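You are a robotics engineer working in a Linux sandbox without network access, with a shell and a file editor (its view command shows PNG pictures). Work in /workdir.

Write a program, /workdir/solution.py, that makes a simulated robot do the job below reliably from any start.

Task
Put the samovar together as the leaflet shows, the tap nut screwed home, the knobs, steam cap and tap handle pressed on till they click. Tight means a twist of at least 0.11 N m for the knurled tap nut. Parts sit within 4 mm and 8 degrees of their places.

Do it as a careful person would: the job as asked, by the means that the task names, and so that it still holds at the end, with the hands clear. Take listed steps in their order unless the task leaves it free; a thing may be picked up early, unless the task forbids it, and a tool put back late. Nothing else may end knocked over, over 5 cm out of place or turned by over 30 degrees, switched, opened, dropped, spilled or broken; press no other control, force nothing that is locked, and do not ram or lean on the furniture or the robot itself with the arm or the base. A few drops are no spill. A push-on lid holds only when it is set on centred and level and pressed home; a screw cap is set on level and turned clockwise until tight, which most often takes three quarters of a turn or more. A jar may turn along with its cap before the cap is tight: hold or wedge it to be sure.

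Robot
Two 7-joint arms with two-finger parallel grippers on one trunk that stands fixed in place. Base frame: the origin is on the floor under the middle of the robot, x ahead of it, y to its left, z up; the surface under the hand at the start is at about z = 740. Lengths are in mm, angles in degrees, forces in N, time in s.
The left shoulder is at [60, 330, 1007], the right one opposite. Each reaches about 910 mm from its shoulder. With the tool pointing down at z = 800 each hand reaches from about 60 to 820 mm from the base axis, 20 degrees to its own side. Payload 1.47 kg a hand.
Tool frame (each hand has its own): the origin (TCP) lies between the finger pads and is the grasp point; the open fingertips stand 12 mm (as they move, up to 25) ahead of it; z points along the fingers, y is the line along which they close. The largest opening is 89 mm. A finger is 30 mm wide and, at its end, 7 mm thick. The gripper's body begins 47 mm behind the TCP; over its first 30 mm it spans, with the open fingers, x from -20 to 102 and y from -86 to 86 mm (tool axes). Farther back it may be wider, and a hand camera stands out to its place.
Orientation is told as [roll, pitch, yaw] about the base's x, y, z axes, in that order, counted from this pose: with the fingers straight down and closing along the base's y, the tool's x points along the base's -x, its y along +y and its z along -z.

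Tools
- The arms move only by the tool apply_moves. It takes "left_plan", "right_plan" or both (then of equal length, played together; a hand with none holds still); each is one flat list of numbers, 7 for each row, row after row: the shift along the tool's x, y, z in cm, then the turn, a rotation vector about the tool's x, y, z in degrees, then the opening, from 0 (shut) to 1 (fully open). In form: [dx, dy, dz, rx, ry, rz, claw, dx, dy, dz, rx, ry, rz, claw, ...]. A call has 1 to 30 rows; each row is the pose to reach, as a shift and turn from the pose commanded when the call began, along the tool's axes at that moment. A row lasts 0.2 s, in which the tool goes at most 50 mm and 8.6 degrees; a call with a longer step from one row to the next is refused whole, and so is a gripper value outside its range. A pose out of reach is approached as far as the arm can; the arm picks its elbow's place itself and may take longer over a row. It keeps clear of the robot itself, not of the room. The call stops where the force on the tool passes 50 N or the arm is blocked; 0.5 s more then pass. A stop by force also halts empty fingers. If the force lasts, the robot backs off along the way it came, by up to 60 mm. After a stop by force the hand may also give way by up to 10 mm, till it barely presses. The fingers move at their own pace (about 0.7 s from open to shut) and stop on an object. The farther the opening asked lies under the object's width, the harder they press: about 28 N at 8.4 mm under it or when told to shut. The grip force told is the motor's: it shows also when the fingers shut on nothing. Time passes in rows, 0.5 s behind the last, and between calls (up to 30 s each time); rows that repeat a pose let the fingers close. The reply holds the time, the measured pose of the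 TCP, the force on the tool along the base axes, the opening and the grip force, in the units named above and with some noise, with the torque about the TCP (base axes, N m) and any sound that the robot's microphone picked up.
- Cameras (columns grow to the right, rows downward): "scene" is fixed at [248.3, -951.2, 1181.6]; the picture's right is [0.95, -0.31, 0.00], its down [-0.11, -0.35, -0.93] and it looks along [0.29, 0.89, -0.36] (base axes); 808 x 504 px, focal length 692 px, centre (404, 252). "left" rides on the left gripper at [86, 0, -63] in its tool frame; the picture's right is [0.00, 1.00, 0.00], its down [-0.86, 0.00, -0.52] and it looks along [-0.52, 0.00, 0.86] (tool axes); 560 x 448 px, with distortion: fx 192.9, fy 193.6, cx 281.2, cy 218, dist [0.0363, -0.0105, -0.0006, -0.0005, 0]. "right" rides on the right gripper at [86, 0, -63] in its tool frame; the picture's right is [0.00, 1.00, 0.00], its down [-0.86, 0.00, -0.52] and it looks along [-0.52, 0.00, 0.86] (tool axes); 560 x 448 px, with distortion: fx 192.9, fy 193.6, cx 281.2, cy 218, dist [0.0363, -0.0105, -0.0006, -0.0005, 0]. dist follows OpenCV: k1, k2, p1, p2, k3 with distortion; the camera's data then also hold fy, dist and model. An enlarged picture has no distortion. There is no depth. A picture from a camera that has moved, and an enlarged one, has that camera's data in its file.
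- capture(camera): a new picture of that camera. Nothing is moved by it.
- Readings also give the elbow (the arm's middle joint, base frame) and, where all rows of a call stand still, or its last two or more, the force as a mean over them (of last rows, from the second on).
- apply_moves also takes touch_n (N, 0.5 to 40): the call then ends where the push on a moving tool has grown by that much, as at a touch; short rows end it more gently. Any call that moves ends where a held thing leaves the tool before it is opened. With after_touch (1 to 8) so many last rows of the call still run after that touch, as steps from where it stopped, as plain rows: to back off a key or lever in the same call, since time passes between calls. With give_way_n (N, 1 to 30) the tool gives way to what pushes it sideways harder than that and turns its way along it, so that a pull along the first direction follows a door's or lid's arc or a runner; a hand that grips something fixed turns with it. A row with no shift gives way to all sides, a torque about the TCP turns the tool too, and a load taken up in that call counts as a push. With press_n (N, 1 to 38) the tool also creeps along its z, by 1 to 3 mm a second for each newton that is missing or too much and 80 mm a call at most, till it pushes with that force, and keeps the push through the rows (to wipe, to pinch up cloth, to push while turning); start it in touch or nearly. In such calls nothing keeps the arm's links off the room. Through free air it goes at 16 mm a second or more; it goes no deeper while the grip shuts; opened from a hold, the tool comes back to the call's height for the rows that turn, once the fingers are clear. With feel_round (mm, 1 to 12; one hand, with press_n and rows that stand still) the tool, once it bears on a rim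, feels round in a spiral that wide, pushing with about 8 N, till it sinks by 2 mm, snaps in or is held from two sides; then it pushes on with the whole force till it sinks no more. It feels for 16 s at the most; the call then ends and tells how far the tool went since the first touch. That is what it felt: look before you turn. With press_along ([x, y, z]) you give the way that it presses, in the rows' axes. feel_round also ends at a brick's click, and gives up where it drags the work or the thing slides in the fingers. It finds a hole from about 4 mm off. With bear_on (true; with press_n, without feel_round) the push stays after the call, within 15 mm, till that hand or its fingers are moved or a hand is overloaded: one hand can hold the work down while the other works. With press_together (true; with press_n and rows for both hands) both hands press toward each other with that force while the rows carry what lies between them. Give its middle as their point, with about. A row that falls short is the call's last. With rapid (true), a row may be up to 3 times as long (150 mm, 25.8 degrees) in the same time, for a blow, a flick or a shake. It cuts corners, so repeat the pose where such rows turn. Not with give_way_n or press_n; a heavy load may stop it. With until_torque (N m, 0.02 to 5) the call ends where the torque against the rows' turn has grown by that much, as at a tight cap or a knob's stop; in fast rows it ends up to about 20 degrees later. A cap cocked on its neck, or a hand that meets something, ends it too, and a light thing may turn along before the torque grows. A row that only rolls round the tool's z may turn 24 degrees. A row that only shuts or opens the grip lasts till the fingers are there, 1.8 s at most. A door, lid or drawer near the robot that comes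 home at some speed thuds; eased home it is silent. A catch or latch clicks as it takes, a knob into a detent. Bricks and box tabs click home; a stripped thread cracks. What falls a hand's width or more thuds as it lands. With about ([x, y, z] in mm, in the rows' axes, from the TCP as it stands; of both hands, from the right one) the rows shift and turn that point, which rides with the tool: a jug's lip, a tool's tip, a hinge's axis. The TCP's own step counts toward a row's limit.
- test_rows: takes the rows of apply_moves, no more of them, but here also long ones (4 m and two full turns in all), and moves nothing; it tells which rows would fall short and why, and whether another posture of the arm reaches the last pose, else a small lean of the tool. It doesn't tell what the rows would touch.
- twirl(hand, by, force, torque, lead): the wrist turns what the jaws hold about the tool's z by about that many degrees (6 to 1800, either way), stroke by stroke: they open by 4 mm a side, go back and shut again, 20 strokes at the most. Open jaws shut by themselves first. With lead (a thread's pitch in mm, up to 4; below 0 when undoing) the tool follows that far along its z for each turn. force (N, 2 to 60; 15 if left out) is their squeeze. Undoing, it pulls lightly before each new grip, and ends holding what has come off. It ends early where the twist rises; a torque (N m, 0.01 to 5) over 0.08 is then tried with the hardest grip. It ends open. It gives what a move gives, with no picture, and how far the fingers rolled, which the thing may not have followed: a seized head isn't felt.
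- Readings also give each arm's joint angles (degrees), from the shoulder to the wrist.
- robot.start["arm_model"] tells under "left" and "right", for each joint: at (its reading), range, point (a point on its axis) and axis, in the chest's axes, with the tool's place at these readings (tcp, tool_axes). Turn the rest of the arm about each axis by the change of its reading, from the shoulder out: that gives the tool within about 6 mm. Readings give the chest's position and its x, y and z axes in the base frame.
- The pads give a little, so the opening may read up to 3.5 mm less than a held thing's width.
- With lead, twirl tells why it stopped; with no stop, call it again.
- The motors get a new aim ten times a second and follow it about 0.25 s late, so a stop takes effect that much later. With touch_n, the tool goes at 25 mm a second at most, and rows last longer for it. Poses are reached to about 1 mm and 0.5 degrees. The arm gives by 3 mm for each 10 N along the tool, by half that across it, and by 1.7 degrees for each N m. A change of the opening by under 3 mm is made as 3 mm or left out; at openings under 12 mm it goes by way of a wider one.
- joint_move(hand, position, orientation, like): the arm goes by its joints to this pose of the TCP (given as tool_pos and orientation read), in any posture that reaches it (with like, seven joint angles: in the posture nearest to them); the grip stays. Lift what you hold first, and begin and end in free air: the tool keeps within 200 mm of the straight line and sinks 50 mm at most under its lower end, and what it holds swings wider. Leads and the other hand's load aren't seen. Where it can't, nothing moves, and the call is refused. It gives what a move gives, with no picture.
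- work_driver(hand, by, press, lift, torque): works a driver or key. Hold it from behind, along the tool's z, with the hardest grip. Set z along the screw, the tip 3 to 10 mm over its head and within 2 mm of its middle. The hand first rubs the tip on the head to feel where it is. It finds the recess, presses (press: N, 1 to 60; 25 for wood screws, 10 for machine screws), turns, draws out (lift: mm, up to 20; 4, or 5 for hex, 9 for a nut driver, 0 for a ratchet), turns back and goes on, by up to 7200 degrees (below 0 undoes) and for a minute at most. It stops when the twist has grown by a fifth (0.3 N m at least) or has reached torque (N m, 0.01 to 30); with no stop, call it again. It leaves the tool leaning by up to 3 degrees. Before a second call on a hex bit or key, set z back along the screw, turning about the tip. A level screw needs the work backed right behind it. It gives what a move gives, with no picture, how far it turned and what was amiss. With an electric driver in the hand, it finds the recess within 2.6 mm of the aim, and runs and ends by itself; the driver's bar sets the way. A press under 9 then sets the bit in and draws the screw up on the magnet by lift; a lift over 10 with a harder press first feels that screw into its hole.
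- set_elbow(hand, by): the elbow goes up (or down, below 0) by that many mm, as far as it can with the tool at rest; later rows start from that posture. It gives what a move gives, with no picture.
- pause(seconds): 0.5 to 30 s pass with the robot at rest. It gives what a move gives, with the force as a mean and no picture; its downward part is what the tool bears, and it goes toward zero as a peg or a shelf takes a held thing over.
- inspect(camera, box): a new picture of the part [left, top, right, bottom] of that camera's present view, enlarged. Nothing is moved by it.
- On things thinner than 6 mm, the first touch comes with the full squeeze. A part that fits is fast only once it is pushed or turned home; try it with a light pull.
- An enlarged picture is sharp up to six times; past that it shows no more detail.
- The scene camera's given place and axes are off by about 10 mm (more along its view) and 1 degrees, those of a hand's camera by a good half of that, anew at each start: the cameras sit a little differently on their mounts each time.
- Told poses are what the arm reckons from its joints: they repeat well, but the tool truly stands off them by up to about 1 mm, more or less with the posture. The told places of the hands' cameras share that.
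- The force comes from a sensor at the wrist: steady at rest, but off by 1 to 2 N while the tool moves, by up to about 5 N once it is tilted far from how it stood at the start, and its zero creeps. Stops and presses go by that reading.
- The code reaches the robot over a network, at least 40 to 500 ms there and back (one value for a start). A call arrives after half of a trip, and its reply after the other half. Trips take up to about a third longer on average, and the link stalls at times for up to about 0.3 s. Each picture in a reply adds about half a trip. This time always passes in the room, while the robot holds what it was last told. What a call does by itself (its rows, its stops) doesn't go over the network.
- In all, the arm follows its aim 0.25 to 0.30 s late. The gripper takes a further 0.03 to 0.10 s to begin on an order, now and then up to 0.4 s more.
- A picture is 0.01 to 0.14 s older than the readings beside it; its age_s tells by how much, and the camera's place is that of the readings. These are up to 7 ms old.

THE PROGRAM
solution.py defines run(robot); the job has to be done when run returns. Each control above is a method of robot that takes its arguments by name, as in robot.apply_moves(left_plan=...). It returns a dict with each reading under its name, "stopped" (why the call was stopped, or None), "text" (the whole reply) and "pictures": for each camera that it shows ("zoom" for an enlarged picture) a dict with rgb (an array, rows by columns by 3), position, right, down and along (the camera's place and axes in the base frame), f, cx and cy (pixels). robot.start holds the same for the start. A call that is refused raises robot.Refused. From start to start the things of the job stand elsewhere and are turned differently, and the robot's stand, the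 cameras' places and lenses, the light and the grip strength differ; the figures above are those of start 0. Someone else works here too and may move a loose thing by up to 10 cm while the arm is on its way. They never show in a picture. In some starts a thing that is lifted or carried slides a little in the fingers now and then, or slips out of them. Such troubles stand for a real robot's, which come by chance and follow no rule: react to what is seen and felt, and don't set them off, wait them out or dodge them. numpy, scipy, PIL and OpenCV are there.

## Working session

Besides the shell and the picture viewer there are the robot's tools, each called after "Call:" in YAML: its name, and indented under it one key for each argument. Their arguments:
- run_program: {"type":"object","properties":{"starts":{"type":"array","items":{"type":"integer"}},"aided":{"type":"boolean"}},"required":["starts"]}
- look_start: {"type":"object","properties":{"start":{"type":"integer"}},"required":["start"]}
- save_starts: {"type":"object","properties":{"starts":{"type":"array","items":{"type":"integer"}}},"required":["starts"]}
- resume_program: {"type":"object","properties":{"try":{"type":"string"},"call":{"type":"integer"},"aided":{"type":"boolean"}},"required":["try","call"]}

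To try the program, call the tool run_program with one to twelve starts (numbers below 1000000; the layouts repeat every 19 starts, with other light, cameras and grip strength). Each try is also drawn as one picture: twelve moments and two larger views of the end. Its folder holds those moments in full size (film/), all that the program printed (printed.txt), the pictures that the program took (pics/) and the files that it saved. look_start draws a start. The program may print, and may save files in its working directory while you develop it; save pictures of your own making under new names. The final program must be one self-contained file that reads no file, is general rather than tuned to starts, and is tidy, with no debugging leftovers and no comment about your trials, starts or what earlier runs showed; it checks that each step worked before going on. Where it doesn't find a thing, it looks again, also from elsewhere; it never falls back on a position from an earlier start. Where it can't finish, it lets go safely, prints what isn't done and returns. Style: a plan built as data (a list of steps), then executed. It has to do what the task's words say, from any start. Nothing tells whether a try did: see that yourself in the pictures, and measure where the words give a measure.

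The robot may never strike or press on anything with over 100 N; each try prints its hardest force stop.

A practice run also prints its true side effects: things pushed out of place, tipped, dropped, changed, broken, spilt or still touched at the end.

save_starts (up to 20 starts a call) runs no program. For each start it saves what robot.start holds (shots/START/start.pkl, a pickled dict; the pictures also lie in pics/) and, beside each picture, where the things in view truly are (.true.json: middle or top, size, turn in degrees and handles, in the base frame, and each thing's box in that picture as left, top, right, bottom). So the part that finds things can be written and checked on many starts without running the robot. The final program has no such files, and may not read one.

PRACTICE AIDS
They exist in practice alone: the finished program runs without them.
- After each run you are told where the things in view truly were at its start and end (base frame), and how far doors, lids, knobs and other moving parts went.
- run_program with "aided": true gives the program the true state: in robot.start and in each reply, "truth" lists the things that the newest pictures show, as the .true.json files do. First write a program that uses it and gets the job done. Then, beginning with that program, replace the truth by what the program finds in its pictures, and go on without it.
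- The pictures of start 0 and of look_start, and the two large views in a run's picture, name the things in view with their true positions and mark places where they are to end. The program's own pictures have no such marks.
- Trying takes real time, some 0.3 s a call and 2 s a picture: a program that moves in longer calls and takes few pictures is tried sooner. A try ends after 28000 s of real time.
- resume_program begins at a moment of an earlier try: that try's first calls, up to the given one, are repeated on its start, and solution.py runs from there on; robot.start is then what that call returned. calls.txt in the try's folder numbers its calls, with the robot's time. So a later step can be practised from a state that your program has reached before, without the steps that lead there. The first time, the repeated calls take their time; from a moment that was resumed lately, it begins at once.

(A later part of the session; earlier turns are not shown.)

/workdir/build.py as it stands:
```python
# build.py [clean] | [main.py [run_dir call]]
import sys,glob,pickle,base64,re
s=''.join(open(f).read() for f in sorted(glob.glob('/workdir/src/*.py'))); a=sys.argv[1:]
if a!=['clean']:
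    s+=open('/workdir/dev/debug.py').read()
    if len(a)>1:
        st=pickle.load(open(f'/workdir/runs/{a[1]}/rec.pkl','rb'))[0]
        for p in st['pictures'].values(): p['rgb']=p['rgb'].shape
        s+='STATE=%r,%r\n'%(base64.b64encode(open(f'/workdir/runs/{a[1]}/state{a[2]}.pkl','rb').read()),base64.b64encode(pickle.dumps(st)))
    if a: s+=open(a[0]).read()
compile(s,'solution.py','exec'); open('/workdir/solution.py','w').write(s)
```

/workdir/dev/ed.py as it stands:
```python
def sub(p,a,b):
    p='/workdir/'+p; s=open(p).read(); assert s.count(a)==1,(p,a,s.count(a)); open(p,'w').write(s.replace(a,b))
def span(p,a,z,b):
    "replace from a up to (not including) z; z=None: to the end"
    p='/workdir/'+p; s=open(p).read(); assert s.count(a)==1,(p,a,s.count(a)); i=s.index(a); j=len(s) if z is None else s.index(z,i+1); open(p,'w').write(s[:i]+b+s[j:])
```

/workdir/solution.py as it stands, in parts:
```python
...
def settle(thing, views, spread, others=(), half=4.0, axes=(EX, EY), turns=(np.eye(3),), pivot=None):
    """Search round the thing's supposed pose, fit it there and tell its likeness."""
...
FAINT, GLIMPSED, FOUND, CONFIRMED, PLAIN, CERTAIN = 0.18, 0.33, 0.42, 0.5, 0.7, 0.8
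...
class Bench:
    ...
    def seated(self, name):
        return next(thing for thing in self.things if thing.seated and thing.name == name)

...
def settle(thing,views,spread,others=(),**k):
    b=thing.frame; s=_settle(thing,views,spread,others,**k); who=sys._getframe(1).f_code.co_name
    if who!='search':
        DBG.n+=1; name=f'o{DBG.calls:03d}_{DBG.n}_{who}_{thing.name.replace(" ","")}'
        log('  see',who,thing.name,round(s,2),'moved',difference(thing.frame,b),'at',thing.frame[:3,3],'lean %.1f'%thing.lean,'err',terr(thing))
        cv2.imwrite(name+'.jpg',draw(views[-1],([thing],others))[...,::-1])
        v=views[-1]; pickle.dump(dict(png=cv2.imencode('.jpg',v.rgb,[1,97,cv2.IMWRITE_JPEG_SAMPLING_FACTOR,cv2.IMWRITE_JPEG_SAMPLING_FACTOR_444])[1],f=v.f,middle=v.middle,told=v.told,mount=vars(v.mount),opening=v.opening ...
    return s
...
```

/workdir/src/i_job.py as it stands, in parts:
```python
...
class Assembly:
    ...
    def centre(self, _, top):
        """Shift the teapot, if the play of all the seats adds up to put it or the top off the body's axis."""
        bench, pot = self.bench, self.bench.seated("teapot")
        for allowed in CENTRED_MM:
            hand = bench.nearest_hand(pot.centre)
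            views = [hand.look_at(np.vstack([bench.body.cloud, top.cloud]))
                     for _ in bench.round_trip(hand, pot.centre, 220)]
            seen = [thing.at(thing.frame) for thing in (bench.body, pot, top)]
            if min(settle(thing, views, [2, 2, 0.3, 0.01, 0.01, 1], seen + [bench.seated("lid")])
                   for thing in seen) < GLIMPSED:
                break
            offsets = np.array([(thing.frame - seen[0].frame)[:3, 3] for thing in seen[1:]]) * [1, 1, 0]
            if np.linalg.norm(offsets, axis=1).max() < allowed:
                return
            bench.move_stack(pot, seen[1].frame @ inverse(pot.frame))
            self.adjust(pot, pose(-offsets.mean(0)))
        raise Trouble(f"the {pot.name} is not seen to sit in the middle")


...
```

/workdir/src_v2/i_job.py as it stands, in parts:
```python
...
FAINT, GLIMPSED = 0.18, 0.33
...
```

```bash
cd /workdir; python3 - <<'E'
import sys; sys.path.insert(0,'dev')
from ed import *
sub('src/i_job.py','''            if min(settle(thing, views, [2, 2, 0.3, 0.01, 0.01, 1], seen + [bench.seated("lid")])
                   for thing in seen) < GLIMPSED:
                break
''','''            others = seen + [bench.seated("lid")]
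            if np.mean([settle(thing, views, [2, 2, 0.3, 0.01, 0.01, 1], others) for thing in seen]) < FOUND:
                break
''')
E
python3 build.py clean; cp -r src src_v7; awk 'length>120' solution.py | wc -l; OMP_NUM_THREADS=1 python3 -c "import solution; print(len(solution.PLAN))"; rm -rf __pycache__; tail -32 solution.py
```

```text
0
16
        raise Trouble(f"the {base.name} is not seen to sit straight")

    def centre(self, _, top):
        """Shift the teapot, if the play of all the seats adds up to put it or the top off the body's axis."""
        bench, pot = self.bench, self.bench.seated("teapot")
        for allowed in CENTRED_MM:
            hand = bench.nearest_hand(pot.centre)
            views = [hand.look_at(np.vstack([bench.body.cloud, top.cloud]))
                     for _ in bench.round_trip(hand, pot.centre, 220)]
            seen = [thing.at(thing.frame) for thing in (bench.body, pot, top)]
            others = seen + [bench.seated("lid")]
            if np.mean([settle(thing, views, [2, 2, 0.3, 0.01, 0.01, 1], others) for thing in seen]) < FOUND:
                break
            offsets = np.array([(thing.frame - seen[0].frame)[:3, 3] for thing in seen[1:]]) * [1, 1, 0]
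            if np.linalg.norm(offsets, axis=1).max() < allowed:
                return
            bench.move_stack(pot, seen[1].frame @ inverse(pot.frame))
            self.adjust(pot, pose(-offsets.mean(0)))
        raise Trouble(f"the {pot.name} is not seen to sit in the middle")


def run(robot):
    assembly, remaining = Assembly(robot), list(PLAN)
    try:
        assembly.prepare()
        while remaining:
            assembly.do(remaining[0])
            remaining.pop(0)
        print("The samovar is put together.")
    except Exception as trouble:
        print(f"Given up: {trouble}.  Not done: {', '.join(step.part for step in remaining)}.")
    assembly.withdraw()
```

Call:
run_program:
  starts: [212,213,214,215,216,217,218,219,220,221,222,223]

```text
start 212: the program ran to its end; ended at 1297 s after 550 calls; force stops 0; side effects: none; picture: runs/027_start212/film.png
truly, at the start (base frame, mm): samovar body middle [509.0, 28.0, 815.0], turned -95.0 degrees; copper drip bowl middle [538.0, -295.0, 757.0], turned -172.0 degrees; tap cone middle [570.0, -356.0, 767.0], turned 132.0 degrees; wooden handle grip middle [418.0, -183.0, 754.0], turned -89.0 degrees; wooden handle grip middle [419.0, -282.0, 753.0], turned -97.0 degrees; copper fire tube middle [556.0, 232.0, 814.0], turned 52.0 degrees; charcoal basket middle [608.0, -184.0, 782.0], turned -89.0 degrees; samovar lid middle [461.0, 395.0, 759.0], turned -93.0 degrees; samovar crown middle [457.0, 238.0, 765.0], turned 81.0 degrees; china teapot middle [623.0, 413.0, 779.0], turned 177.0 degrees; tea strainer middle [610.0, -269.0, 766.0], turned -89.0 degrees; china teapot lid middle [629.0, -387.0, 759.0], turned 5.0 degrees; knurled tap nut middle [434.0, -355.0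, 750.0], turned -122.0 degrees; tap handle middle [450.0, -401.0, 751.0], turned -88.0 degrees; black lid knob middle [483.0, -181.0, 755.0], turned -89.0 degrees; black lid knob middle [502.0, -401.0, 755.0], turned 138.0 degrees
truly, at the end (base frame, mm): samovar body middle [509.0, 28.0, 815.0], turned -95.0 degrees; copper drip bowl middle [420.0, 36.0, 759.0], turned -73.0 degrees; tap cone middle [445.0, 33.0, 829.0], turned 171.0 degrees; wooden handle grip middle [573.0, 126.0, 870.0], turned -95.0 degrees; wooden handle grip middle [553.0, -80.0, 870.0], turned -95.0 degrees; copper fire tube middle [562.0, 22.0, 862.0], turned 31.0 degrees; charcoal basket middle [562.0, 23.0, 908.0], turned -63.0 degrees; samovar lid middle [562.0, 22.0, 899.0], turned -97.0 degrees; samovar crown middle [563.0, 21.0, 941.0], turned 64.0 degrees; china teapot middle [563.0, 21.0, 987.0], turned -95.0 degrees; tea strainer middle [562.0, 21.0, 1008.0], turned -65.0 degrees; china teapot lid middle [562.0, 22.0, 1039.0], turned 47.0 degrees; knurled tap nut middle [445.0, 33.0, 826.0], turned -67.0 degrees; tap handle middle [445.0, 33.0, 863.0], turned -96.0 degrees; black lid knob middle [568.0, 74.0, 908.0], turned -77.0 degrees; black lid knob middle [555.0, -30.0, 908.0], turned -150.0 degrees
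The samovar is put together.

start 213: the program ran to its end; ended at 1336 s after 553 calls; force stops 0; side effects: none; picture: runs/027_start213/film.png
truly, at the start (base frame, mm): samovar body middle [397.0, -98.0, 815.0], turned -91.0 degrees; copper drip bowl middle [435.0, -341.0, 757.0], turned 92.0 degrees; tap cone middle [429.0, -485.0, 767.0], turned -2.0 degrees; wooden handle grip middle [284.0, -403.0, 753.0], turned 6.0 degrees; wooden handle grip middle [284.0, -315.0, 753.0], turned 134.0 degrees; copper fire tube middle [462.0, 136.0, 814.0], turned -22.0 degrees; charcoal basket middle [505.0, -285.0, 782.0], turned -90.0 degrees; samovar lid middle [369.0, 291.0, 759.0], turned -94.0 degrees; samovar crown middle [359.0, 156.0, 765.0], turned -94.0 degrees; china teapot middle [515.0, 270.0, 779.0], turned -94.0 degrees; tea strainer middle [525.0, -361.0, 766.0], turned -25.0 degrees; china teapot lid middle [505.0, -460.0, 759.0], turned -90.0 degrees; knurled tap nut middle [317.0, -496.0, 750.0], turned -33.0 degrees; tap handle middle [333.0, -420.0, 751.0], turned 114.0 degrees; black lid knob middle [380.0, -280.0, 755.0], turned -90.0 degrees; black lid knob middle [372.0, -347.0, 755.0], turned -17.0 degrees
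truly, at the end (base frame, mm): samovar body middle [397.0, -98.0, 815.0], turned -91.0 degrees; copper drip bowl middle [307.0, -97.0, 759.0], turned -157.0 degrees; tap cone middle [332.0, -97.0, 829.0], turned 60.0 degrees; wooden handle grip middle [451.0, -203.0, 870.0], turned 89.0 degrees; wooden handle grip middle [454.0, 5.0, 870.0], turned 89.0 degrees; copper fire tube middle [451.0, -99.0, 862.0], turned -42.0 degrees; charcoal basket middle [451.0, -100.0, 908.0], turned -67.0 degrees; samovar lid middle [451.0, -99.0, 899.0], turned -90.0 degrees; samovar crown middle [451.0, -99.0, 941.0], turned -123.0 degrees; china teapot middle [452.0, -99.0, 987.0], turned -91.0 degrees; tea strainer middle [452.0, -99.0, 1008.0], turned 4.0 degrees; china teapot lid middle [453.0, -100.0, 1039.0], turned -47.0 degrees; knurled tap nut middle [333.0, -97.0, 826.0], turned 24.0 degrees; tap handle middle [332.0, -97.0, 863.0], turned 91.0 degrees; black lid knob middle [452.0, -47.0, 908.0], turned -59.0 degrees; black lid knob middle [451.0, -151.0, 908.0], turned 21.0 degrees
The samovar is put together.

start 214: the program ran to its end; ended at 950 s after 491 calls; force stops 0; side effects: none; picture: runs/027_start214/film.png
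truly, at the start (base frame, mm): samovar body middle [409.0, 104.0, 815.0], turned -94.0 degrees; copper drip bowl middle [442.0, -180.0, 757.0], turned -90.0 degrees; tap cone middle [347.0, -239.0, 767.0], turned -31.0 degrees; wooden handle grip middle [315.0, -130.0, 754.0], turned -90.0 degrees; wooden handle grip middle [315.0, -185.0, 754.0], turned -90.0 degrees; copper fire tube middle [433.0, 296.0, 814.0], turned -96.0 degrees; charcoal basket middle [504.0, -115.0, 782.0], turned 82.0 degrees; samovar lid middle [348.0, 440.0, 759.0], turned -90.0 degrees; samovar crown middle [348.0, 305.0, 765.0], turned -90.0 degrees; china teapot middle [511.0, 457.0, 779.0], turned 170.0 degrees; tea strainer middle [505.0, -220.0, 766.0], turned -90.0 degrees; china teapot lid middle [485.0, -313.0, 759.0], turned -69.0 degrees; knurled tap nut middle [295.0, -346.0, 750.0], turned 76.0 degrees; tap handle middle [361.0, -313.0, 751.0], turned -36.0 degrees; black lid knob middle [274.0, -234.0, 755.0], turned -50.0 degrees; black lid knob middle [380.0, -185.0, 755.0], turned -90.0 degrees
truly, at the end (base frame, mm): samovar body middle [408.0, 105.0, 815.0], turned -95.0 degrees; copper drip bowl middle [319.0, 112.0, 759.0], turned -82.0 degrees; tap cone middle [344.0, 110.0, 829.0], turned -7.0 degrees; wooden handle grip middle [473.0, 204.0, 870.0], turned -95.0 degrees; wooden handle grip middle [454.0, -4.0, 870.0], turned -94.0 degrees; copper fire tube middle [461.0, 101.0, 862.0], turned -124.0 degrees; charcoal basket middle [460.0, 101.0, 908.0], turned 102.0 degrees; samovar lid middle [462.0, 100.0, 899.0], turned -95.0 degrees; samovar crown middle [461.0, 101.0, 941.0], turned -109.0 degrees; china teapot middle [461.0, 99.0, 987.0], turned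 -95.0 degrees; tea strainer middle [462.0, 100.0, 1008.0], turned -65.0 degrees; china teapot lid middle [463.0, 100.0, 1039.0], turned -28.0 degrees; knurled tap nut middle [344.0, 111.0, 826.0], turned 117.0 degrees; tap handle middle [344.0, 110.0, 863.0], turned 85.0 degrees; black lid knob middle [457.0, 49.0, 908.0], turned -24.0 degrees; black lid knob middle [466.0, 152.0, 908.0], turned -67.0 degrees
The samovar is put together.

start 215: the program ran to its end; ended at 2539 s after 1169 calls; force stops 0; side effects: none; picture: runs/027_start215/film.png
truly, at the start (base frame, mm): samovar body middle [398.0, -53.0, 815.0], turned -82.0 degrees; copper drip bowl middle [443.0, -334.0, 757.0], turned -93.0 degrees; tap cone middle [430.0, -496.0, 767.0], turned -161.0 degrees; wooden handle grip middle [319.0, -276.0, 754.0], turned -93.0 degrees; wooden handle grip middle [315.0, -350.0, 753.0], turned 76.0 degrees; copper fire tube middle [424.0, 160.0, 814.0], turned -1.0 degrees; charcoal basket middle [534.0, -300.0, 782.0], turned 51.0 degrees; samovar lid middle [334.0, 288.0, 759.0], turned -89.0 degrees; samovar crown middle [312.0, 142.0, 765.0], turned -156.0 degrees; china teapot middle [504.0, 241.0, 779.0], turned 0.0 degrees; tea strainer middle [503.0, -377.0, 766.0], turned -93.0 degrees; china teapot lid middle [516.0, -495.0, 759.0], turned -9.0 degrees; knurled tap nut middle [503.0, -436.0, 750.0], turned 178.0 degrees; tap handle middle [398.0, -448.0, 751.0], turned 20.0 degrees; black lid knob middle [267.0, -479.0, 755.0], turned 125.0 degrees; black lid knob middle [387.0, -360.0, 755.0], turned -174.0 degrees
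truly, at the end (base frame, mm): samovar body middle [398.0, -53.0, 815.0], turned -82.0 degrees; copper drip bowl middle [310.0, -65.0, 760.0], turned 77.0 degrees; tap cone middle [334.0, -62.0, 829.0], turned -92.0 degrees; wooden handle grip middle [438.0, 58.0, 870.0], turned -82.0 degrees; wooden handle grip middle [465.0, -149.0, 870.0], turned 98.0 degrees; copper fire tube middle [425.0, -40.0, 863.0], turned -24.0 degrees; charcoal basket middle [344.0, -164.0, 758.0], turned -32.0 degrees; samovar lid middle [326.0, 280.0, 759.0], turned -76.0 degrees; samovar crown middle [311.0, 142.0, 765.0], turned -156.0 degrees; china teapot middle [504.0, 241.0, 779.0], turned 0.0 degrees; tea strainer middle [503.0, -377.0, 766.0], turned -93.0 degrees; china teapot lid middle [516.0, -495.0, 759.0], turned -9.0 degrees; knurled tap nut middle [334.0, -62.0, 826.0], turned -115.0 degrees; tap handle middle [334.0, -62.0, 863.0], turned 99.0 degrees; black lid knob middle [267.0, -479.0, 755.0], turned 125.0 degrees; black lid knob middle [387.0, -360.0, 755.0], turned -174.0 degrees
Trouble: the lid does not go into its place
Trouble: the lid does not go into its place
Trouble: the lid does not go into its place
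Trouble: the lid does not go into its place
Trouble: the lid does not go into its place
Trouble: the lid does not go into its place
Trouble: the lid does not go into its place
Trouble: the lid does not go into its place
Trouble: the lid does not go into its place
Trouble: the lid does not go into its place
Trouble: the lid does not go into its place
Trouble: the lid does not go into its place
Given up: the lid does not go into its place.  Not done: lid, steam cap, knob, knob, crown, teapot, strainer, teapot lid.

start 216: the program ran to its end; ended at 982 s after 483 calls; force stops 0; side effects: none; picture: runs/027_start216/film.png
truly, at the start (base frame, mm): samovar body middle [475.0, -24.0, 815.0], turned -102.0 degrees; copper drip bowl middle [478.0, -416.0, 757.0], turned 14.0 degrees; tap cone middle [501.0, -277.0, 767.0], turned -30.0 degrees; wooden handle grip middle [365.0, -230.0, 754.0], turned -90.0 degrees; wooden handle grip middle [466.0, -355.0, 753.0], turned 89.0 degrees; copper fire tube middle [575.0, 211.0, 814.0], turned 170.0 degrees; charcoal basket middle [555.0, -235.0, 782.0], turned -90.0 degrees; samovar lid middle [426.0, 342.0, 759.0], turned -87.0 degrees; samovar crown middle [383.0, 198.0, 765.0], turned -132.0 degrees; china teapot middle [574.0, 340.0, 779.0], turned -87.0 degrees; tea strainer middle [555.0, -320.0, 766.0], turned -90.0 degrees; china teapot lid middle [574.0, -414.0, 759.0], turned 180.0 degrees; knurled tap nut middle [343.0, -386.0, 750.0], turned 70.0 degrees; tap handle middle [354.0, -436.0, 751.0], turned 172.0 degrees; black lid knob middle [286.0, -383.0, 751.0], turned 166.0 degrees; black lid knob middle [405.0, -390.0, 755.0], turned 70.0 degrees
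truly, at the end (base frame, mm): samovar body middle [475.0, -24.0, 815.0], turned -102.0 degrees; copper drip bowl middle [388.0, -5.0, 759.0], turned 78.0 degrees; tap cone middle [411.0, -11.0, 829.0], turned -1.0 degrees; wooden handle grip middle [551.0, 66.0, 870.0], turned -102.0 degrees; wooden handle grip middle [508.0, -137.0, 870.0], turned 78.0 degrees; copper fire tube middle [528.0, -35.0, 862.0], turned 144.0 degrees; charcoal basket middle [528.0, -34.0, 908.0], turned -67.0 degrees; samovar lid middle [527.0, -34.0, 899.0], turned -102.0 degrees; samovar crown middle [527.0, -34.0, 941.0], turned -158.0 degrees; china teapot middle [527.0, -36.0, 987.0], turned -101.0 degrees; tea strainer middle [527.0, -34.0, 1008.0], turned -64.0 degrees; china teapot lid middle [527.0, -33.0, 1039.0], turned -136.0 degrees; knurled tap nut middle [412.0, -11.0, 826.0], turned 117.0 degrees; tap handle middle [411.0, -11.0, 863.0], turned -101.0 degrees; black lid knob middle [516.0, -85.0, 908.0], turned -131.0 degrees; black lid knob middle [538.0, 17.0, 908.0], turned 137.0 degrees
The samovar is put together.

start 217: the program ran to its end; ended at 1185 s after 579 calls; force stops 0; side effects: none; picture: runs/027_start217/film.png
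truly, at the start (base frame, mm): samovar body middle [523.0, -5.0, 815.0], turned 93.0 degrees; copper drip bowl middle [592.0, -280.0, 757.0], turned -90.0 degrees; tap cone middle [542.0, -454.0, 767.0], turned 75.0 degrees; wooden handle grip middle [465.0, -230.0, 754.0], turned -90.0 degrees; wooden handle grip middle [464.0, -314.0, 753.0], turned 36.0 degrees; copper fire tube middle [612.0, 195.0, 814.0], turned -123.0 degrees; charcoal basket middle [655.0, -235.0, 782.0], turned -90.0 degrees; samovar lid middle [497.0, 335.0, 759.0], turned -93.0 degrees; samovar crown middle [468.0, 184.0, 765.0], turned -55.0 degrees; china teapot middle [643.0, 316.0, 779.0], turned -93.0 degrees; tea strainer middle [451.0, -403.0, 766.0], turned -74.0 degrees; china teapot lid middle [655.0, -410.0, 759.0], turned -90.0 degrees; knurled tap nut middle [580.0, -341.0, 750.0], turned -3.0 degrees; tap handle middle [583.0, -446.0, 751.0], turned -89.0 degrees; black lid knob middle [399.0, -317.0, 751.0], turned -79.0 degrees; black lid knob middle [535.0, -322.0, 755.0], turned -133.0 degrees
truly, at the end (base frame, mm): samovar body middle [523.0, -5.0, 815.0], turned 93.0 degrees; copper drip bowl middle [612.0, 0.0, 759.0], turned -66.0 degrees; tap cone middle [587.0, -2.0, 829.0], turned 126.0 degrees; wooden handle grip middle [476.0, -111.0, 870.0], turned -87.0 degrees; wooden handle grip middle [463.0, 97.0, 870.0], turned 93.0 degrees; copper fire tube middle [470.0, -7.0, 862.0], turned -147.0 degrees; charcoal basket middle [471.0, -7.0, 908.0], turned -54.0 degrees; samovar lid middle [470.0, -8.0, 899.0], turned 93.0 degrees; samovar crown middle [470.0, -7.0, 941.0], turned -66.0 degrees; china teapot middle [470.0, -7.0, 987.0], turned 93.0 degrees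; tea strainer middle [470.0, -8.0, 1008.0], turned -26.0 degrees; china teapot lid middle [470.0, -8.0, 1039.0], turned -45.0 degrees; knurled tap nut middle [587.0, -2.0, 826.0], turned 22.0 degrees; tap handle middle [587.0, -2.0, 863.0], turned 93.0 degrees; black lid knob middle [473.0, -60.0, 908.0], turned -52.0 degrees; black lid knob middle [467.0, 44.0, 908.0], turned -86.0 degrees
Trouble: the drip bowl is no longer where it was
Trouble: the basket slipped out of the fingers
The samovar is put together.

start 218: the program ran to its end; ended at 1258 s after 586 calls; force stops 0; side effects: none; picture: runs/027_start218/film.png
truly, at the start (base frame, mm): samovar body middle [447.0, 79.0, 815.0], turned -168.0 degrees; copper drip bowl middle [492.0, -180.0, 757.0], turned -90.0 degrees; tap cone middle [441.0, -223.0, 767.0], turned -172.0 degrees; wooden handle grip middle [365.0, -130.0, 754.0], turned -90.0 degrees; wooden handle grip middle [482.0, -325.0, 753.0], turned 160.0 degrees; copper fire tube middle [349.0, 285.0, 814.0], turned 150.0 degrees; charcoal basket middle [585.0, -136.0, 782.0], turned 152.0 degrees; samovar lid middle [398.0, 440.0, 759.0], turned -90.0 degrees; samovar crown middle [457.0, 298.0, 765.0], turned 75.0 degrees; china teapot middle [568.0, 477.0, 779.0], turned 155.0 degrees; tea strainer middle [574.0, -231.0, 766.0], turned -33.0 degrees; china teapot lid middle [580.0, -332.0, 759.0], turned -139.0 degrees; knurled tap nut middle [486.0, -260.0, 750.0], turned -128.0 degrees; tap handle middle [366.0, -350.0, 751.0], turned -94.0 degrees; black lid knob middle [430.0, -130.0, 755.0], turned -90.0 degrees; black lid knob middle [412.0, -285.0, 755.0], turned 44.0 degrees
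truly, at the end (base frame, mm): samovar body middle [447.0, 79.0, 815.0], turned -168.0 degrees; copper drip bowl middle [428.0, 166.0, 759.0], turned -64.0 degrees; tap cone middle [432.0, 142.0, 829.0], turned -150.0 degrees; wooden handle grip middle [559.0, 51.0, 870.0], turned 12.0 degrees; wooden handle grip middle [357.0, 4.0, 870.0], turned -167.0 degrees; copper fire tube middle [458.0, 27.0, 862.0], turned 118.0 degrees; charcoal basket middle [459.0, 27.0, 908.0], turned 173.0 degrees; samovar lid middle [458.0, 27.0, 899.0], turned -168.0 degrees; samovar crown middle [458.0, 27.0, 941.0], turned 39.0 degrees; china teapot middle [458.0, 27.0, 987.0], turned -168.0 degrees; tea strainer middle [459.0, 27.0, 1008.0], turned -7.0 degrees; china teapot lid middle [460.0, 27.0, 1039.0], turned -94.0 degrees; knurled tap nut middle [433.0, 142.0, 826.0], turned -84.0 degrees; tap handle middle [432.0, 142.0, 863.0], turned -168.0 degrees; black lid knob middle [509.0, 37.0, 908.0], turned -19.0 degrees; black lid knob middle [407.0, 16.0, 908.0], turned 79.0 degrees
Trouble: the tap handle slipped out of the fingers
The samovar is put together.

start 219: the program ran to its end; ended at 1118 s after 569 calls; force stops 0; side effects: none; picture: runs/027_start219/film.png
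truly, at the start (base frame, mm): samovar body middle [572.0, 53.0, 815.0], turned -90.0 degrees; copper drip bowl middle [492.0, -230.0, 757.0], turned -90.0 degrees; tap cone middle [397.0, -287.0, 767.0], turned 3.0 degrees; wooden handle grip middle [350.0, -211.0, 753.0], turned 150.0 degrees; wooden handle grip middle [355.0, -341.0, 753.0], turned -64.0 degrees; copper fire tube middle [510.0, 249.0, 814.0], turned -19.0 degrees; charcoal basket middle [555.0, -185.0, 782.0], turned -90.0 degrees; samovar lid middle [416.0, 427.0, 759.0], turned 85.0 degrees; samovar crown middle [350.0, 280.0, 765.0], turned -74.0 degrees; china teapot middle [550.0, 388.0, 779.0], turned -94.0 degrees; tea strainer middle [555.0, -270.0, 766.0], turned -90.0 degrees; china teapot lid middle [555.0, -360.0, 759.0], turned -90.0 degrees; knurled tap nut middle [345.0, -395.0, 750.0], turned -65.0 degrees; tap handle middle [428.0, -319.0, 751.0], turned -73.0 degrees; black lid knob middle [430.0, -180.0, 755.0], turned -90.0 degrees; black lid knob middle [474.0, -326.0, 755.0], turned -148.0 degrees
truly, at the end (base frame, mm): samovar body middle [572.0, 53.0, 815.0], turned -89.0 degrees; copper drip bowl middle [483.0, 51.0, 759.0], turned 75.0 degrees; tap cone middle [507.0, 52.0, 829.0], turned 35.0 degrees; wooden handle grip middle [624.0, 157.0, 870.0], turned -90.0 degrees; wooden handle grip middle [627.0, -50.0, 870.0], turned -89.0 degrees; copper fire tube middle [625.0, 54.0, 862.0], turned -33.0 degrees; charcoal basket middle [626.0, 54.0, 908.0], turned -69.0 degrees; samovar lid middle [624.0, 54.0, 899.0], turned -90.0 degrees; samovar crown middle [625.0, 53.0, 941.0], turned -90.0 degrees; china teapot middle [625.0, 51.0, 987.0], turned -89.0 degrees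; tea strainer middle [625.0, 53.0, 1008.0], turned -73.0 degrees; china teapot lid middle [625.0, 53.0, 1039.0], turned -53.0 degrees; knurled tap nut middle [507.0, 52.0, 826.0], turned 14.0 degrees; tap handle middle [507.0, 52.0, 863.0], turned -89.0 degrees; black lid knob middle [624.0, 106.0, 908.0], turned -55.0 degrees; black lid knob middle [625.0, 2.0, 908.0], turned -109.0 degrees
Trouble: the tap handle slipped out of the fingers
Trouble: the left hand fell short of its aim
The samovar is put together.

start 220: the program ran to its end; ended at 1011 s after 519 calls; force stops 0; side effects: none; picture: runs/027_start220/film.png
truly, at the start (base frame, mm): samovar body middle [610.0, -19.0, 815.0], turned 174.0 degrees; copper drip bowl middle [592.0, -280.0, 757.0], turned -90.0 degrees; tap cone middle [471.0, -454.0, 767.0], turned 119.0 degrees; wooden handle grip middle [465.0, -230.0, 754.0], turned -90.0 degrees; wooden handle grip middle [465.0, -285.0, 754.0], turned -90.0 degrees; copper fire tube middle [610.0, 196.0, 814.0], turned -59.0 degrees; charcoal basket middle [657.0, -257.0, 782.0], turned 72.0 degrees; samovar lid middle [498.0, 340.0, 759.0], turned -90.0 degrees; samovar crown middle [449.0, 183.0, 765.0], turned 3.0 degrees; china teapot middle [665.0, 340.0, 779.0], turned -32.0 degrees; tea strainer middle [655.0, -320.0, 766.0], turned -90.0 degrees; china teapot lid middle [655.0, -410.0, 759.0], turned -90.0 degrees; knurled tap nut middle [461.0, -324.0, 750.0], turned 47.0 degrees; tap handle middle [536.0, -337.0, 751.0], turned 139.0 degrees; black lid knob middle [387.0, -328.0, 751.0], turned 141.0 degrees; black lid knob middle [579.0, -356.0, 755.0], turned 12.0 degrees
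truly, at the end (base frame, mm): samovar body middle [610.0, -19.0, 815.0], turned 174.0 degrees; copper drip bowl middle [620.0, 69.0, 759.0], turned -35.0 degrees; tap cone middle [616.0, 45.0, 829.0], turned 163.0 degrees; wooden handle grip middle [708.0, -84.0, 870.0], turned -6.0 degrees; wooden handle grip middle [501.0, -60.0, 870.0], turned -6.0 degrees; copper fire tube middle [605.0, -72.0, 862.0], turned -79.0 degrees; charcoal basket middle [605.0, -72.0, 908.0], turned 88.0 degrees; samovar lid middle [605.0, -73.0, 899.0], turned 174.0 degrees; samovar crown middle [605.0, -73.0, 941.0], turned -19.0 degrees; china teapot middle [604.0, -72.0, 987.0], turned 174.0 degrees; tea strainer middle [604.0, -72.0, 1008.0], turned -66.0 degrees; china teapot lid middle [604.0, -72.0, 1039.0], turned -43.0 degrees; knurled tap nut middle [617.0, 45.0, 826.0], turned 69.0 degrees; tap handle middle [616.0, 45.0, 863.0], turned 174.0 degrees; black lid knob middle [553.0, -67.0, 908.0], turned 155.0 degrees; black lid knob middle [656.0, -78.0, 908.0], turned 31.0 degrees
The samovar is put together.

start 221: the program ran to its end; ended at 1197 s after 541 calls; force stops 0; side effects: none; picture: runs/027_start221/film.png
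truly, at the start (base frame, mm): samovar body middle [529.0, -14.0, 815.0], turned -82.0 degrees; copper drip bowl middle [542.0, -280.0, 757.0], turned -90.0 degrees; tap cone middle [449.0, -357.0, 767.0], turned 52.0 degrees; wooden handle grip middle [389.0, -226.0, 753.0], turned -3.0 degrees; wooden handle grip middle [449.0, -275.0, 754.0], turned 100.0 degrees; copper fire tube middle [562.0, 202.0, 814.0], turned 113.0 degrees; charcoal basket middle [605.0, -235.0, 782.0], turned -90.0 degrees; samovar lid middle [467.0, 336.0, 759.0], turned -88.0 degrees; samovar crown middle [473.0, 201.0, 765.0], turned -88.0 degrees; china teapot middle [627.0, 362.0, 779.0], turned 4.0 degrees; tea strainer middle [605.0, -320.0, 766.0], turned -90.0 degrees; china teapot lid middle [611.0, -428.0, 759.0], turned -2.0 degrees; knurled tap nut middle [392.0, -431.0, 750.0], turned 103.0 degrees; tap handle middle [449.0, -400.0, 751.0], turned -2.0 degrees; black lid knob middle [336.0, -314.0, 751.0], turned -167.0 degrees; black lid knob middle [538.0, -409.0, 755.0], turned -60.0 degrees
truly, at the end (base frame, mm): samovar body middle [529.0, -14.0, 815.0], turned -81.0 degrees; copper drip bowl middle [440.0, -28.0, 759.0], turned 84.0 degrees; tap cone middle [464.0, -24.0, 829.0], turned 84.0 degrees; wooden handle grip middle [568.0, 97.0, 870.0], turned -80.0 degrees; wooden handle grip middle [599.0, -109.0, 870.0], turned 99.0 degrees; copper fire tube middle [582.0, -6.0, 862.0], turned 99.0 degrees; charcoal basket middle [582.0, -6.0, 908.0], turned -73.0 degrees; samovar lid middle [581.0, -7.0, 899.0], turned -83.0 degrees; samovar crown middle [582.0, -5.0, 941.0], turned -107.0 degrees; china teapot middle [582.0, -6.0, 987.0], turned -81.0 degrees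; tea strainer middle [582.0, -5.0, 1008.0], turned -55.0 degrees; china teapot lid middle [582.0, -4.0, 1039.0], turned 34.0 degrees; knurled tap nut middle [465.0, -24.0, 826.0], turned 166.0 degrees; tap handle middle [464.0, -24.0, 863.0], turned 100.0 degrees; black lid knob middle [576.0, 45.0, 908.0], turned -85.0 degrees; black lid knob middle [587.0, -59.0, 908.0], turned -26.0 degrees
Trouble: the teapot slipped out of the fingers
The samovar is put together.

start 222: the program ran to its end; ended at 903 s after 477 calls; force stops 0; side effects: none; picture: runs/027_start222/film.png
truly, at the start (base frame, mm): samovar body middle [462.0, 75.0, 815.0], turned 82.0 degrees; copper drip bowl middle [488.0, -175.0, 757.0], turned -90.0 degrees; tap cone middle [482.0, -283.0, 767.0], turned 9.0 degrees; wooden handle grip middle [321.0, -273.0, 753.0], turned -6.0 degrees; wooden handle grip middle [393.0, -282.0, 753.0], turned 5.0 degrees; copper fire tube middle [565.0, 308.0, 814.0], turned -175.0 degrees; charcoal basket middle [569.0, -141.0, 782.0], turned 146.0 degrees; samovar lid middle [399.0, 417.0, 759.0], turned -87.0 degrees; samovar crown middle [365.0, 282.0, 765.0], turned 168.0 degrees; china teapot middle [576.0, 396.0, 779.0], turned 3.0 degrees; tea strainer middle [551.0, -215.0, 766.0], turned -90.0 degrees; china teapot lid middle [552.0, -305.0, 759.0], turned -90.0 degrees; knurled tap nut middle [348.0, -342.0, 750.0], turned -123.0 degrees; tap handle middle [343.0, -200.0, 751.0], turned 40.0 degrees; black lid knob middle [320.0, -123.0, 755.0], turned 72.0 degrees; black lid knob middle [466.0, -319.0, 755.0], turned 15.0 degrees
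truly, at the end (base frame, mm): samovar body middle [462.0, 75.0, 815.0], turned 82.0 degrees; copper drip bowl middle [552.0, 62.0, 759.0], turned -69.0 degrees; tap cone middle [526.0, 66.0, 829.0], turned 50.0 degrees; wooden handle grip middle [424.0, 186.0, 870.0], turned 82.0 degrees; wooden handle grip middle [395.0, -21.0, 870.0], turned 83.0 degrees; copper fire tube middle [409.0, 83.0, 862.0], turned 151.0 degrees; charcoal basket middle [409.0, 83.0, 908.0], turned 171.0 degrees; samovar lid middle [409.0, 82.0, 899.0], turned 82.0 degrees; samovar crown middle [408.0, 82.0, 941.0], turned 153.0 degrees; china teapot middle [408.0, 83.0, 987.0], turned 83.0 degrees; tea strainer middle [408.0, 82.0, 1008.0], turned -54.0 degrees; china teapot lid middle [407.0, 82.0, 1039.0], turned -40.0 degrees; knurled tap nut middle [526.0, 66.0, 826.0], turned -50.0 degrees; tap handle middle [526.0, 66.0, 863.0], turned 82.0 degrees; black lid knob middle [401.0, 30.0, 908.0], turned 132.0 degrees; black lid knob middle [416.0, 133.0, 908.0], turned 32.0 degrees
The samovar is put together.

start 223: the program ran to its end; ended at 1902 s after 897 calls; force stops 0; side effects: none; picture: runs/027_start223/film.png
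truly, at the start (base frame, mm): samovar body middle [665.0, 65.0, 815.0], turned -91.0 degrees; copper drip bowl middle [642.0, -230.0, 757.0], turned -90.0 degrees; tap cone middle [574.0, -235.0, 767.0], turned 107.0 degrees; wooden handle grip middle [439.0, -358.0, 749.0], turned 10.0 degrees; wooden handle grip middle [515.0, -235.0, 754.0], turned -90.0 degrees; copper fire tube middle [694.0, 258.0, 814.0], turned -95.0 degrees; charcoal basket middle [738.0, -183.0, 782.0], turned 163.0 degrees; samovar lid middle [555.0, 428.0, 759.0], turned 174.0 degrees; samovar crown middle [584.0, 263.0, 765.0], turned -84.0 degrees; china teapot middle [692.0, 431.0, 779.0], turned 82.0 degrees; tea strainer middle [705.0, -270.0, 766.0], turned -90.0 degrees; china teapot lid middle [691.0, -389.0, 759.0], turned 22.0 degrees; knurled tap nut middle [570.0, -280.0, 750.0], turned 170.0 degrees; tap handle middle [651.0, -322.0, 751.0], turned -101.0 degrees; black lid knob middle [484.0, -322.0, 755.0], turned 94.0 degrees; black lid knob middle [616.0, -331.0, 755.0], turned -165.0 degrees
truly, at the end (base frame, mm): samovar body middle [665.0, 65.0, 815.0], turned -91.0 degrees; copper drip bowl middle [575.0, 68.0, 759.0], turned -63.0 degrees; tap cone middle [600.0, 66.0, 829.0], turned 131.0 degrees; wooden handle grip middle [720.0, 168.0, 870.0], turned 89.0 degrees; wooden handle grip middle [717.0, -40.0, 870.0], turned -91.0 degrees; copper fire tube middle [718.0, 65.0, 862.0], turned -111.0 degrees; charcoal basket middle [718.0, 64.0, 908.0], turned -163.0 degrees; samovar lid middle [718.0, 65.0, 899.0], turned -89.0 degrees; samovar crown middle [719.0, 64.0, 941.0], turned -90.0 degrees; china teapot middle [719.0, 64.0, 987.0], turned -91.0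 degrees; tea strainer middle [720.0, 64.0, 1008.0], turned -74.0 degrees; china teapot lid middle [720.0, 64.0, 1039.0], turned 51.0 degrees; knurled tap nut middle [600.0, 67.0, 826.0], turned -166.0 degrees; tap handle middle [600.0, 66.0, 863.0], turned -90.0 degrees; black lid knob middle [718.0, 13.0, 908.0], turned 122.0 degrees; black lid knob middle [717.0, 117.0, 908.0], turned -87.0 degrees
Trouble: the tap nut is no longer where it was
Trouble: the tap handle slipped out of the fingers
Trouble: no hand can take the tap handle to its place
Trouble: the grip slipped out of the fingers
The samovar is put together.
```

```bash
cd /workdir; ls runs/027_start215; ls runs/027_start215/pics | wc -l; head -c 900 runs/027_start215/calls.txt; ls runs/027_start215/film
```

```text
calls.txt
film
film.png
pics
printed.txt
solution.py
732
1 2.2 s apply_moves
2 5.2 s apply_moves
3 5.3 s inspect
4 7.7 s apply_moves
5 7.7 s inspect
6 7.8 s inspect
7 7.9 s inspect
8 8.1 s inspect
9 11.5 s apply_moves
10 11.5 s inspect
11 11.6 s inspect
12 11.8 s inspect
13 11.8 s inspect
14 15.5 s apply_moves
15 15.5 s inspect
16 15.6 s inspect
17 15.8 s inspect
18 15.9 s inspect
19 19.3 s apply_moves
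20 19.4 s inspect
21 19.5 s inspect
22 19.6 s inspect
23 19.7 s inspect
24 46.5 s apply_moves
25 51.3 s apply_moves
26 55.8 s apply_moves
27 55.8 s inspect
28 57.5 s apply_moves
29 57.6 s inspect
30 57.7 s inspect
31 57.8 s inspect
32 57.9 s inspect
33 61.3 s apply_moves
34 61.3 s inspect
35 61.5 s inspect
36 61.5 s inspect
37 61.6 s inspect
38 65.3 s apply_moves
39 65.3 s inspect
40 65.4 s inspect
41 65.5 s inspect
42 65.7 s inspect
43 69.0 s apply_moves
44 69.1 s inspect
45 69.2 s inspect
46 69.3 s inspect
47 69.4 s inspect
48 103.1 s apply_mo00_0s.png
01_61s.png
02_183s.png
03_268s.png
04_383s.png
05_588s.png
06_825s.png
07_1258s.png
08_1472s.png
09_1748s.png
10_2186s.png
11_2539s.png
```

View /workdir/runs/027_start215/film.png

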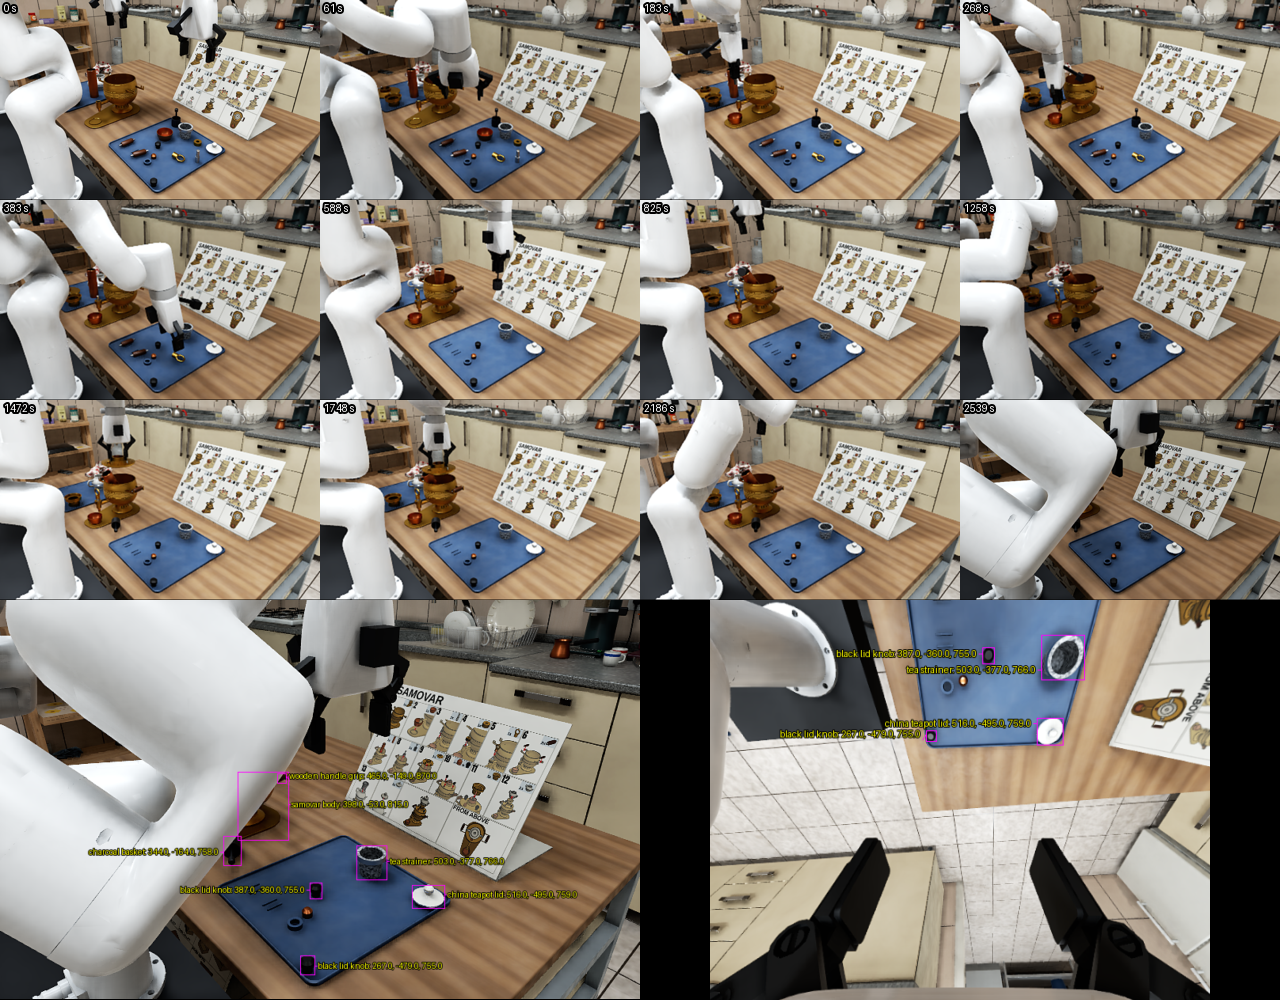

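```bash
cd /workdir; awk '$2>560 && $2<700 {printf "%s:%s%s ", $1,$2,substr($4,1,1)}' runs/027_start215/calls.txt; echo; ls runs/027_start215/pics | sed -n '1,6p'; ls runs/027_start215/pics | grep png | tr '\n' ' ' | cut -c1200-2600; cat runs/027_start215/pics/$(ls runs/027_start215/pics | grep json | sed -n 100p)
```

```text
271:560.5a 272:562.9a 273:563.0i 274:568.1a 275:568.1i 276:571.7a 277:573.1a 278:574.3a 279:574.4i 280:576.0a 281:579.0a 282:582.8a 283:582.9i 284:584.8a 285:585.8a 286:585.9i 287:587.0a 288:588.4a 289:591.5a 290:591.5i 291:594.1a 292:595.7a 293:595.8i 294:600.6a 295:602.4a 296:604.2a 297:606.0a 298:607.7a 299:609.5a 300:610.7a 301:610.8i 302:613.8a 303:615.4a 304:615.4i 305:617.5a 306:619.5a 307:621.3a 308:623.3a 309:625.1a 310:626.9a 311:628.1a 312:628.2i 313:631.1a 314:636.1a 315:636.1i 316:639.6a 317:640.7a 318:641.7a 319:642.9a 320:643.0i 321:644.0a 322:647.6a 323:647.6i 324:647.7i 325:647.8i 326:648.0i 327:652.0a 328:652.0i 329:652.1i 330:652.3i 331:652.4i 332:657.6a 333:657.6i 334:661.5a 335:661.5i 336:665.4a 337:665.5i 338:671.5a 339:672.7a 340:672.8i 341:672.9i 342:673.0i 343:673.1i 344:674.1a 345:677.9a 346:679.1a 347:679.1i 348:679.2i 349:679.4i 350:679.5i 351:680.4a 352:684.2a 353:685.5a 354:685.6i 355:685.7i 356:685.8i 357:685.9i 358:691.8a 359:695.8a 360:698.4a 361:698.4i 
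000_left.json
000_left.png
000_right.json
000_right.png
000_scene.json
000_scene.png
om.png 1104_zoom.png 1108_zoom.png 1110_zoom.png 1113_zoom.png 1122_zoom.png 1125_zoom.png 112_zoom.png 1133_zoom.png 1136_zoom.png 1149_zoom.png 1155_zoom.png 1157_zoom.png 1159_zoom.png 1161_zoom.png 1162_zoom.png 1163_zoom.png 1164_zoom.png 1166_zoom.png 1167_zoom.png 1168_zoom.png 1169_zoom.png 116_zoom.png 1172_zoom.png 1175_zoom.png 1179_zoom.png 1181_zoom.png 1185_zoom.png 1193_zoom.png 1196_zoom.png 1204_zoom.png 1207_zoom.png 120_zoom.png 1218_zoom.png 1224_zoom.png 1226_zoom.png 1228_zoom.png 122_zoom.png 127_zoom.png 196_zoom.png 200_zoom.png 202_zoom.png 205_zoom.png 208_zoom.png 214_zoom.png 221_zoom.png 226_zoom.png 230_zoom.png 234_zoom.png 237_zoom.png 242_zoom.png 244_zoom.png 248_zoom.png 260_zoom.png 263_zoom.png 267_zoom.png 269_zoom.png 274_zoom.png 280_zoom.png 283_zoom.png 288_zoom.png 290_zoom.png 294_zoom.png 298_zoom.png 302_zoom.png 306_zoom.png 308_zoom.png 312_zoom.png 316_zoom.png 319_zoom.png 324_zoom.png 327_zoom.png 335_zoom.png 338_zoom.png 347_zoom.png 350_zoom.png 355_zoom.png 358_zoom.png 359_zoom.png 360_zoom.png 361_zoom.png 363_zoom.png 364_zoom.png 366_zoom.png 367_zoom.png 369_zoom.png 371_zoom.png 373_zoom.png 376_zoom.png 377_zoom.png 378_zoom.png 379_zoom.png 383_zoom.png 384_zoom.png 385_zoom.png 386_zoom.png 390_zoom.png 391_zoom.png 392_zoom.png 393_zoom.png 398_zoom.png 401_zoom.png 406_zoom.png 408_zoom.png 411_zoom.png 420_zoom.
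{"position": [359.7, 335.1, 878.7], "right": [0.8568, -0.5157, 0.0005], "down": [-0.4889, -0.812, 0.319], "along": [-0.164, -0.2736, -0.9478], "f": 396.5, "cx": 282.0, "cy": 170.7, "age_s": 0.103}
```

```bash
cd /workdir; cat m.py | head -20; P=runs/027_start215/pics; python3 m.py v/a.jpg 4 380 $(for n in 308 312 316 319 324 327 335 338 347 358 369 371 ; do echo $P/${n}_zoom.png; done)
```

```text
import sys
from PIL import Image
# m.py out cols width files...
out,cols,w=sys.argv[1],int(sys.argv[2]),int(sys.argv[3]); fs=sys.argv[4:]
ims=[Image.open(f).convert('RGB') for f in fs]
ims=[i.resize((w,int(i.height*w/i.width)),Image.LANCZOS) for i in ims]
h=max(i.height for i in ims); rows=(len(ims)+cols-1)//cols
W=Image.new('RGB',(cols*w,rows*h))
for k,i in enumerate(ims): W.paste(i,(k%cols*w,k//cols*h))
W.save(out,quality=92)
```

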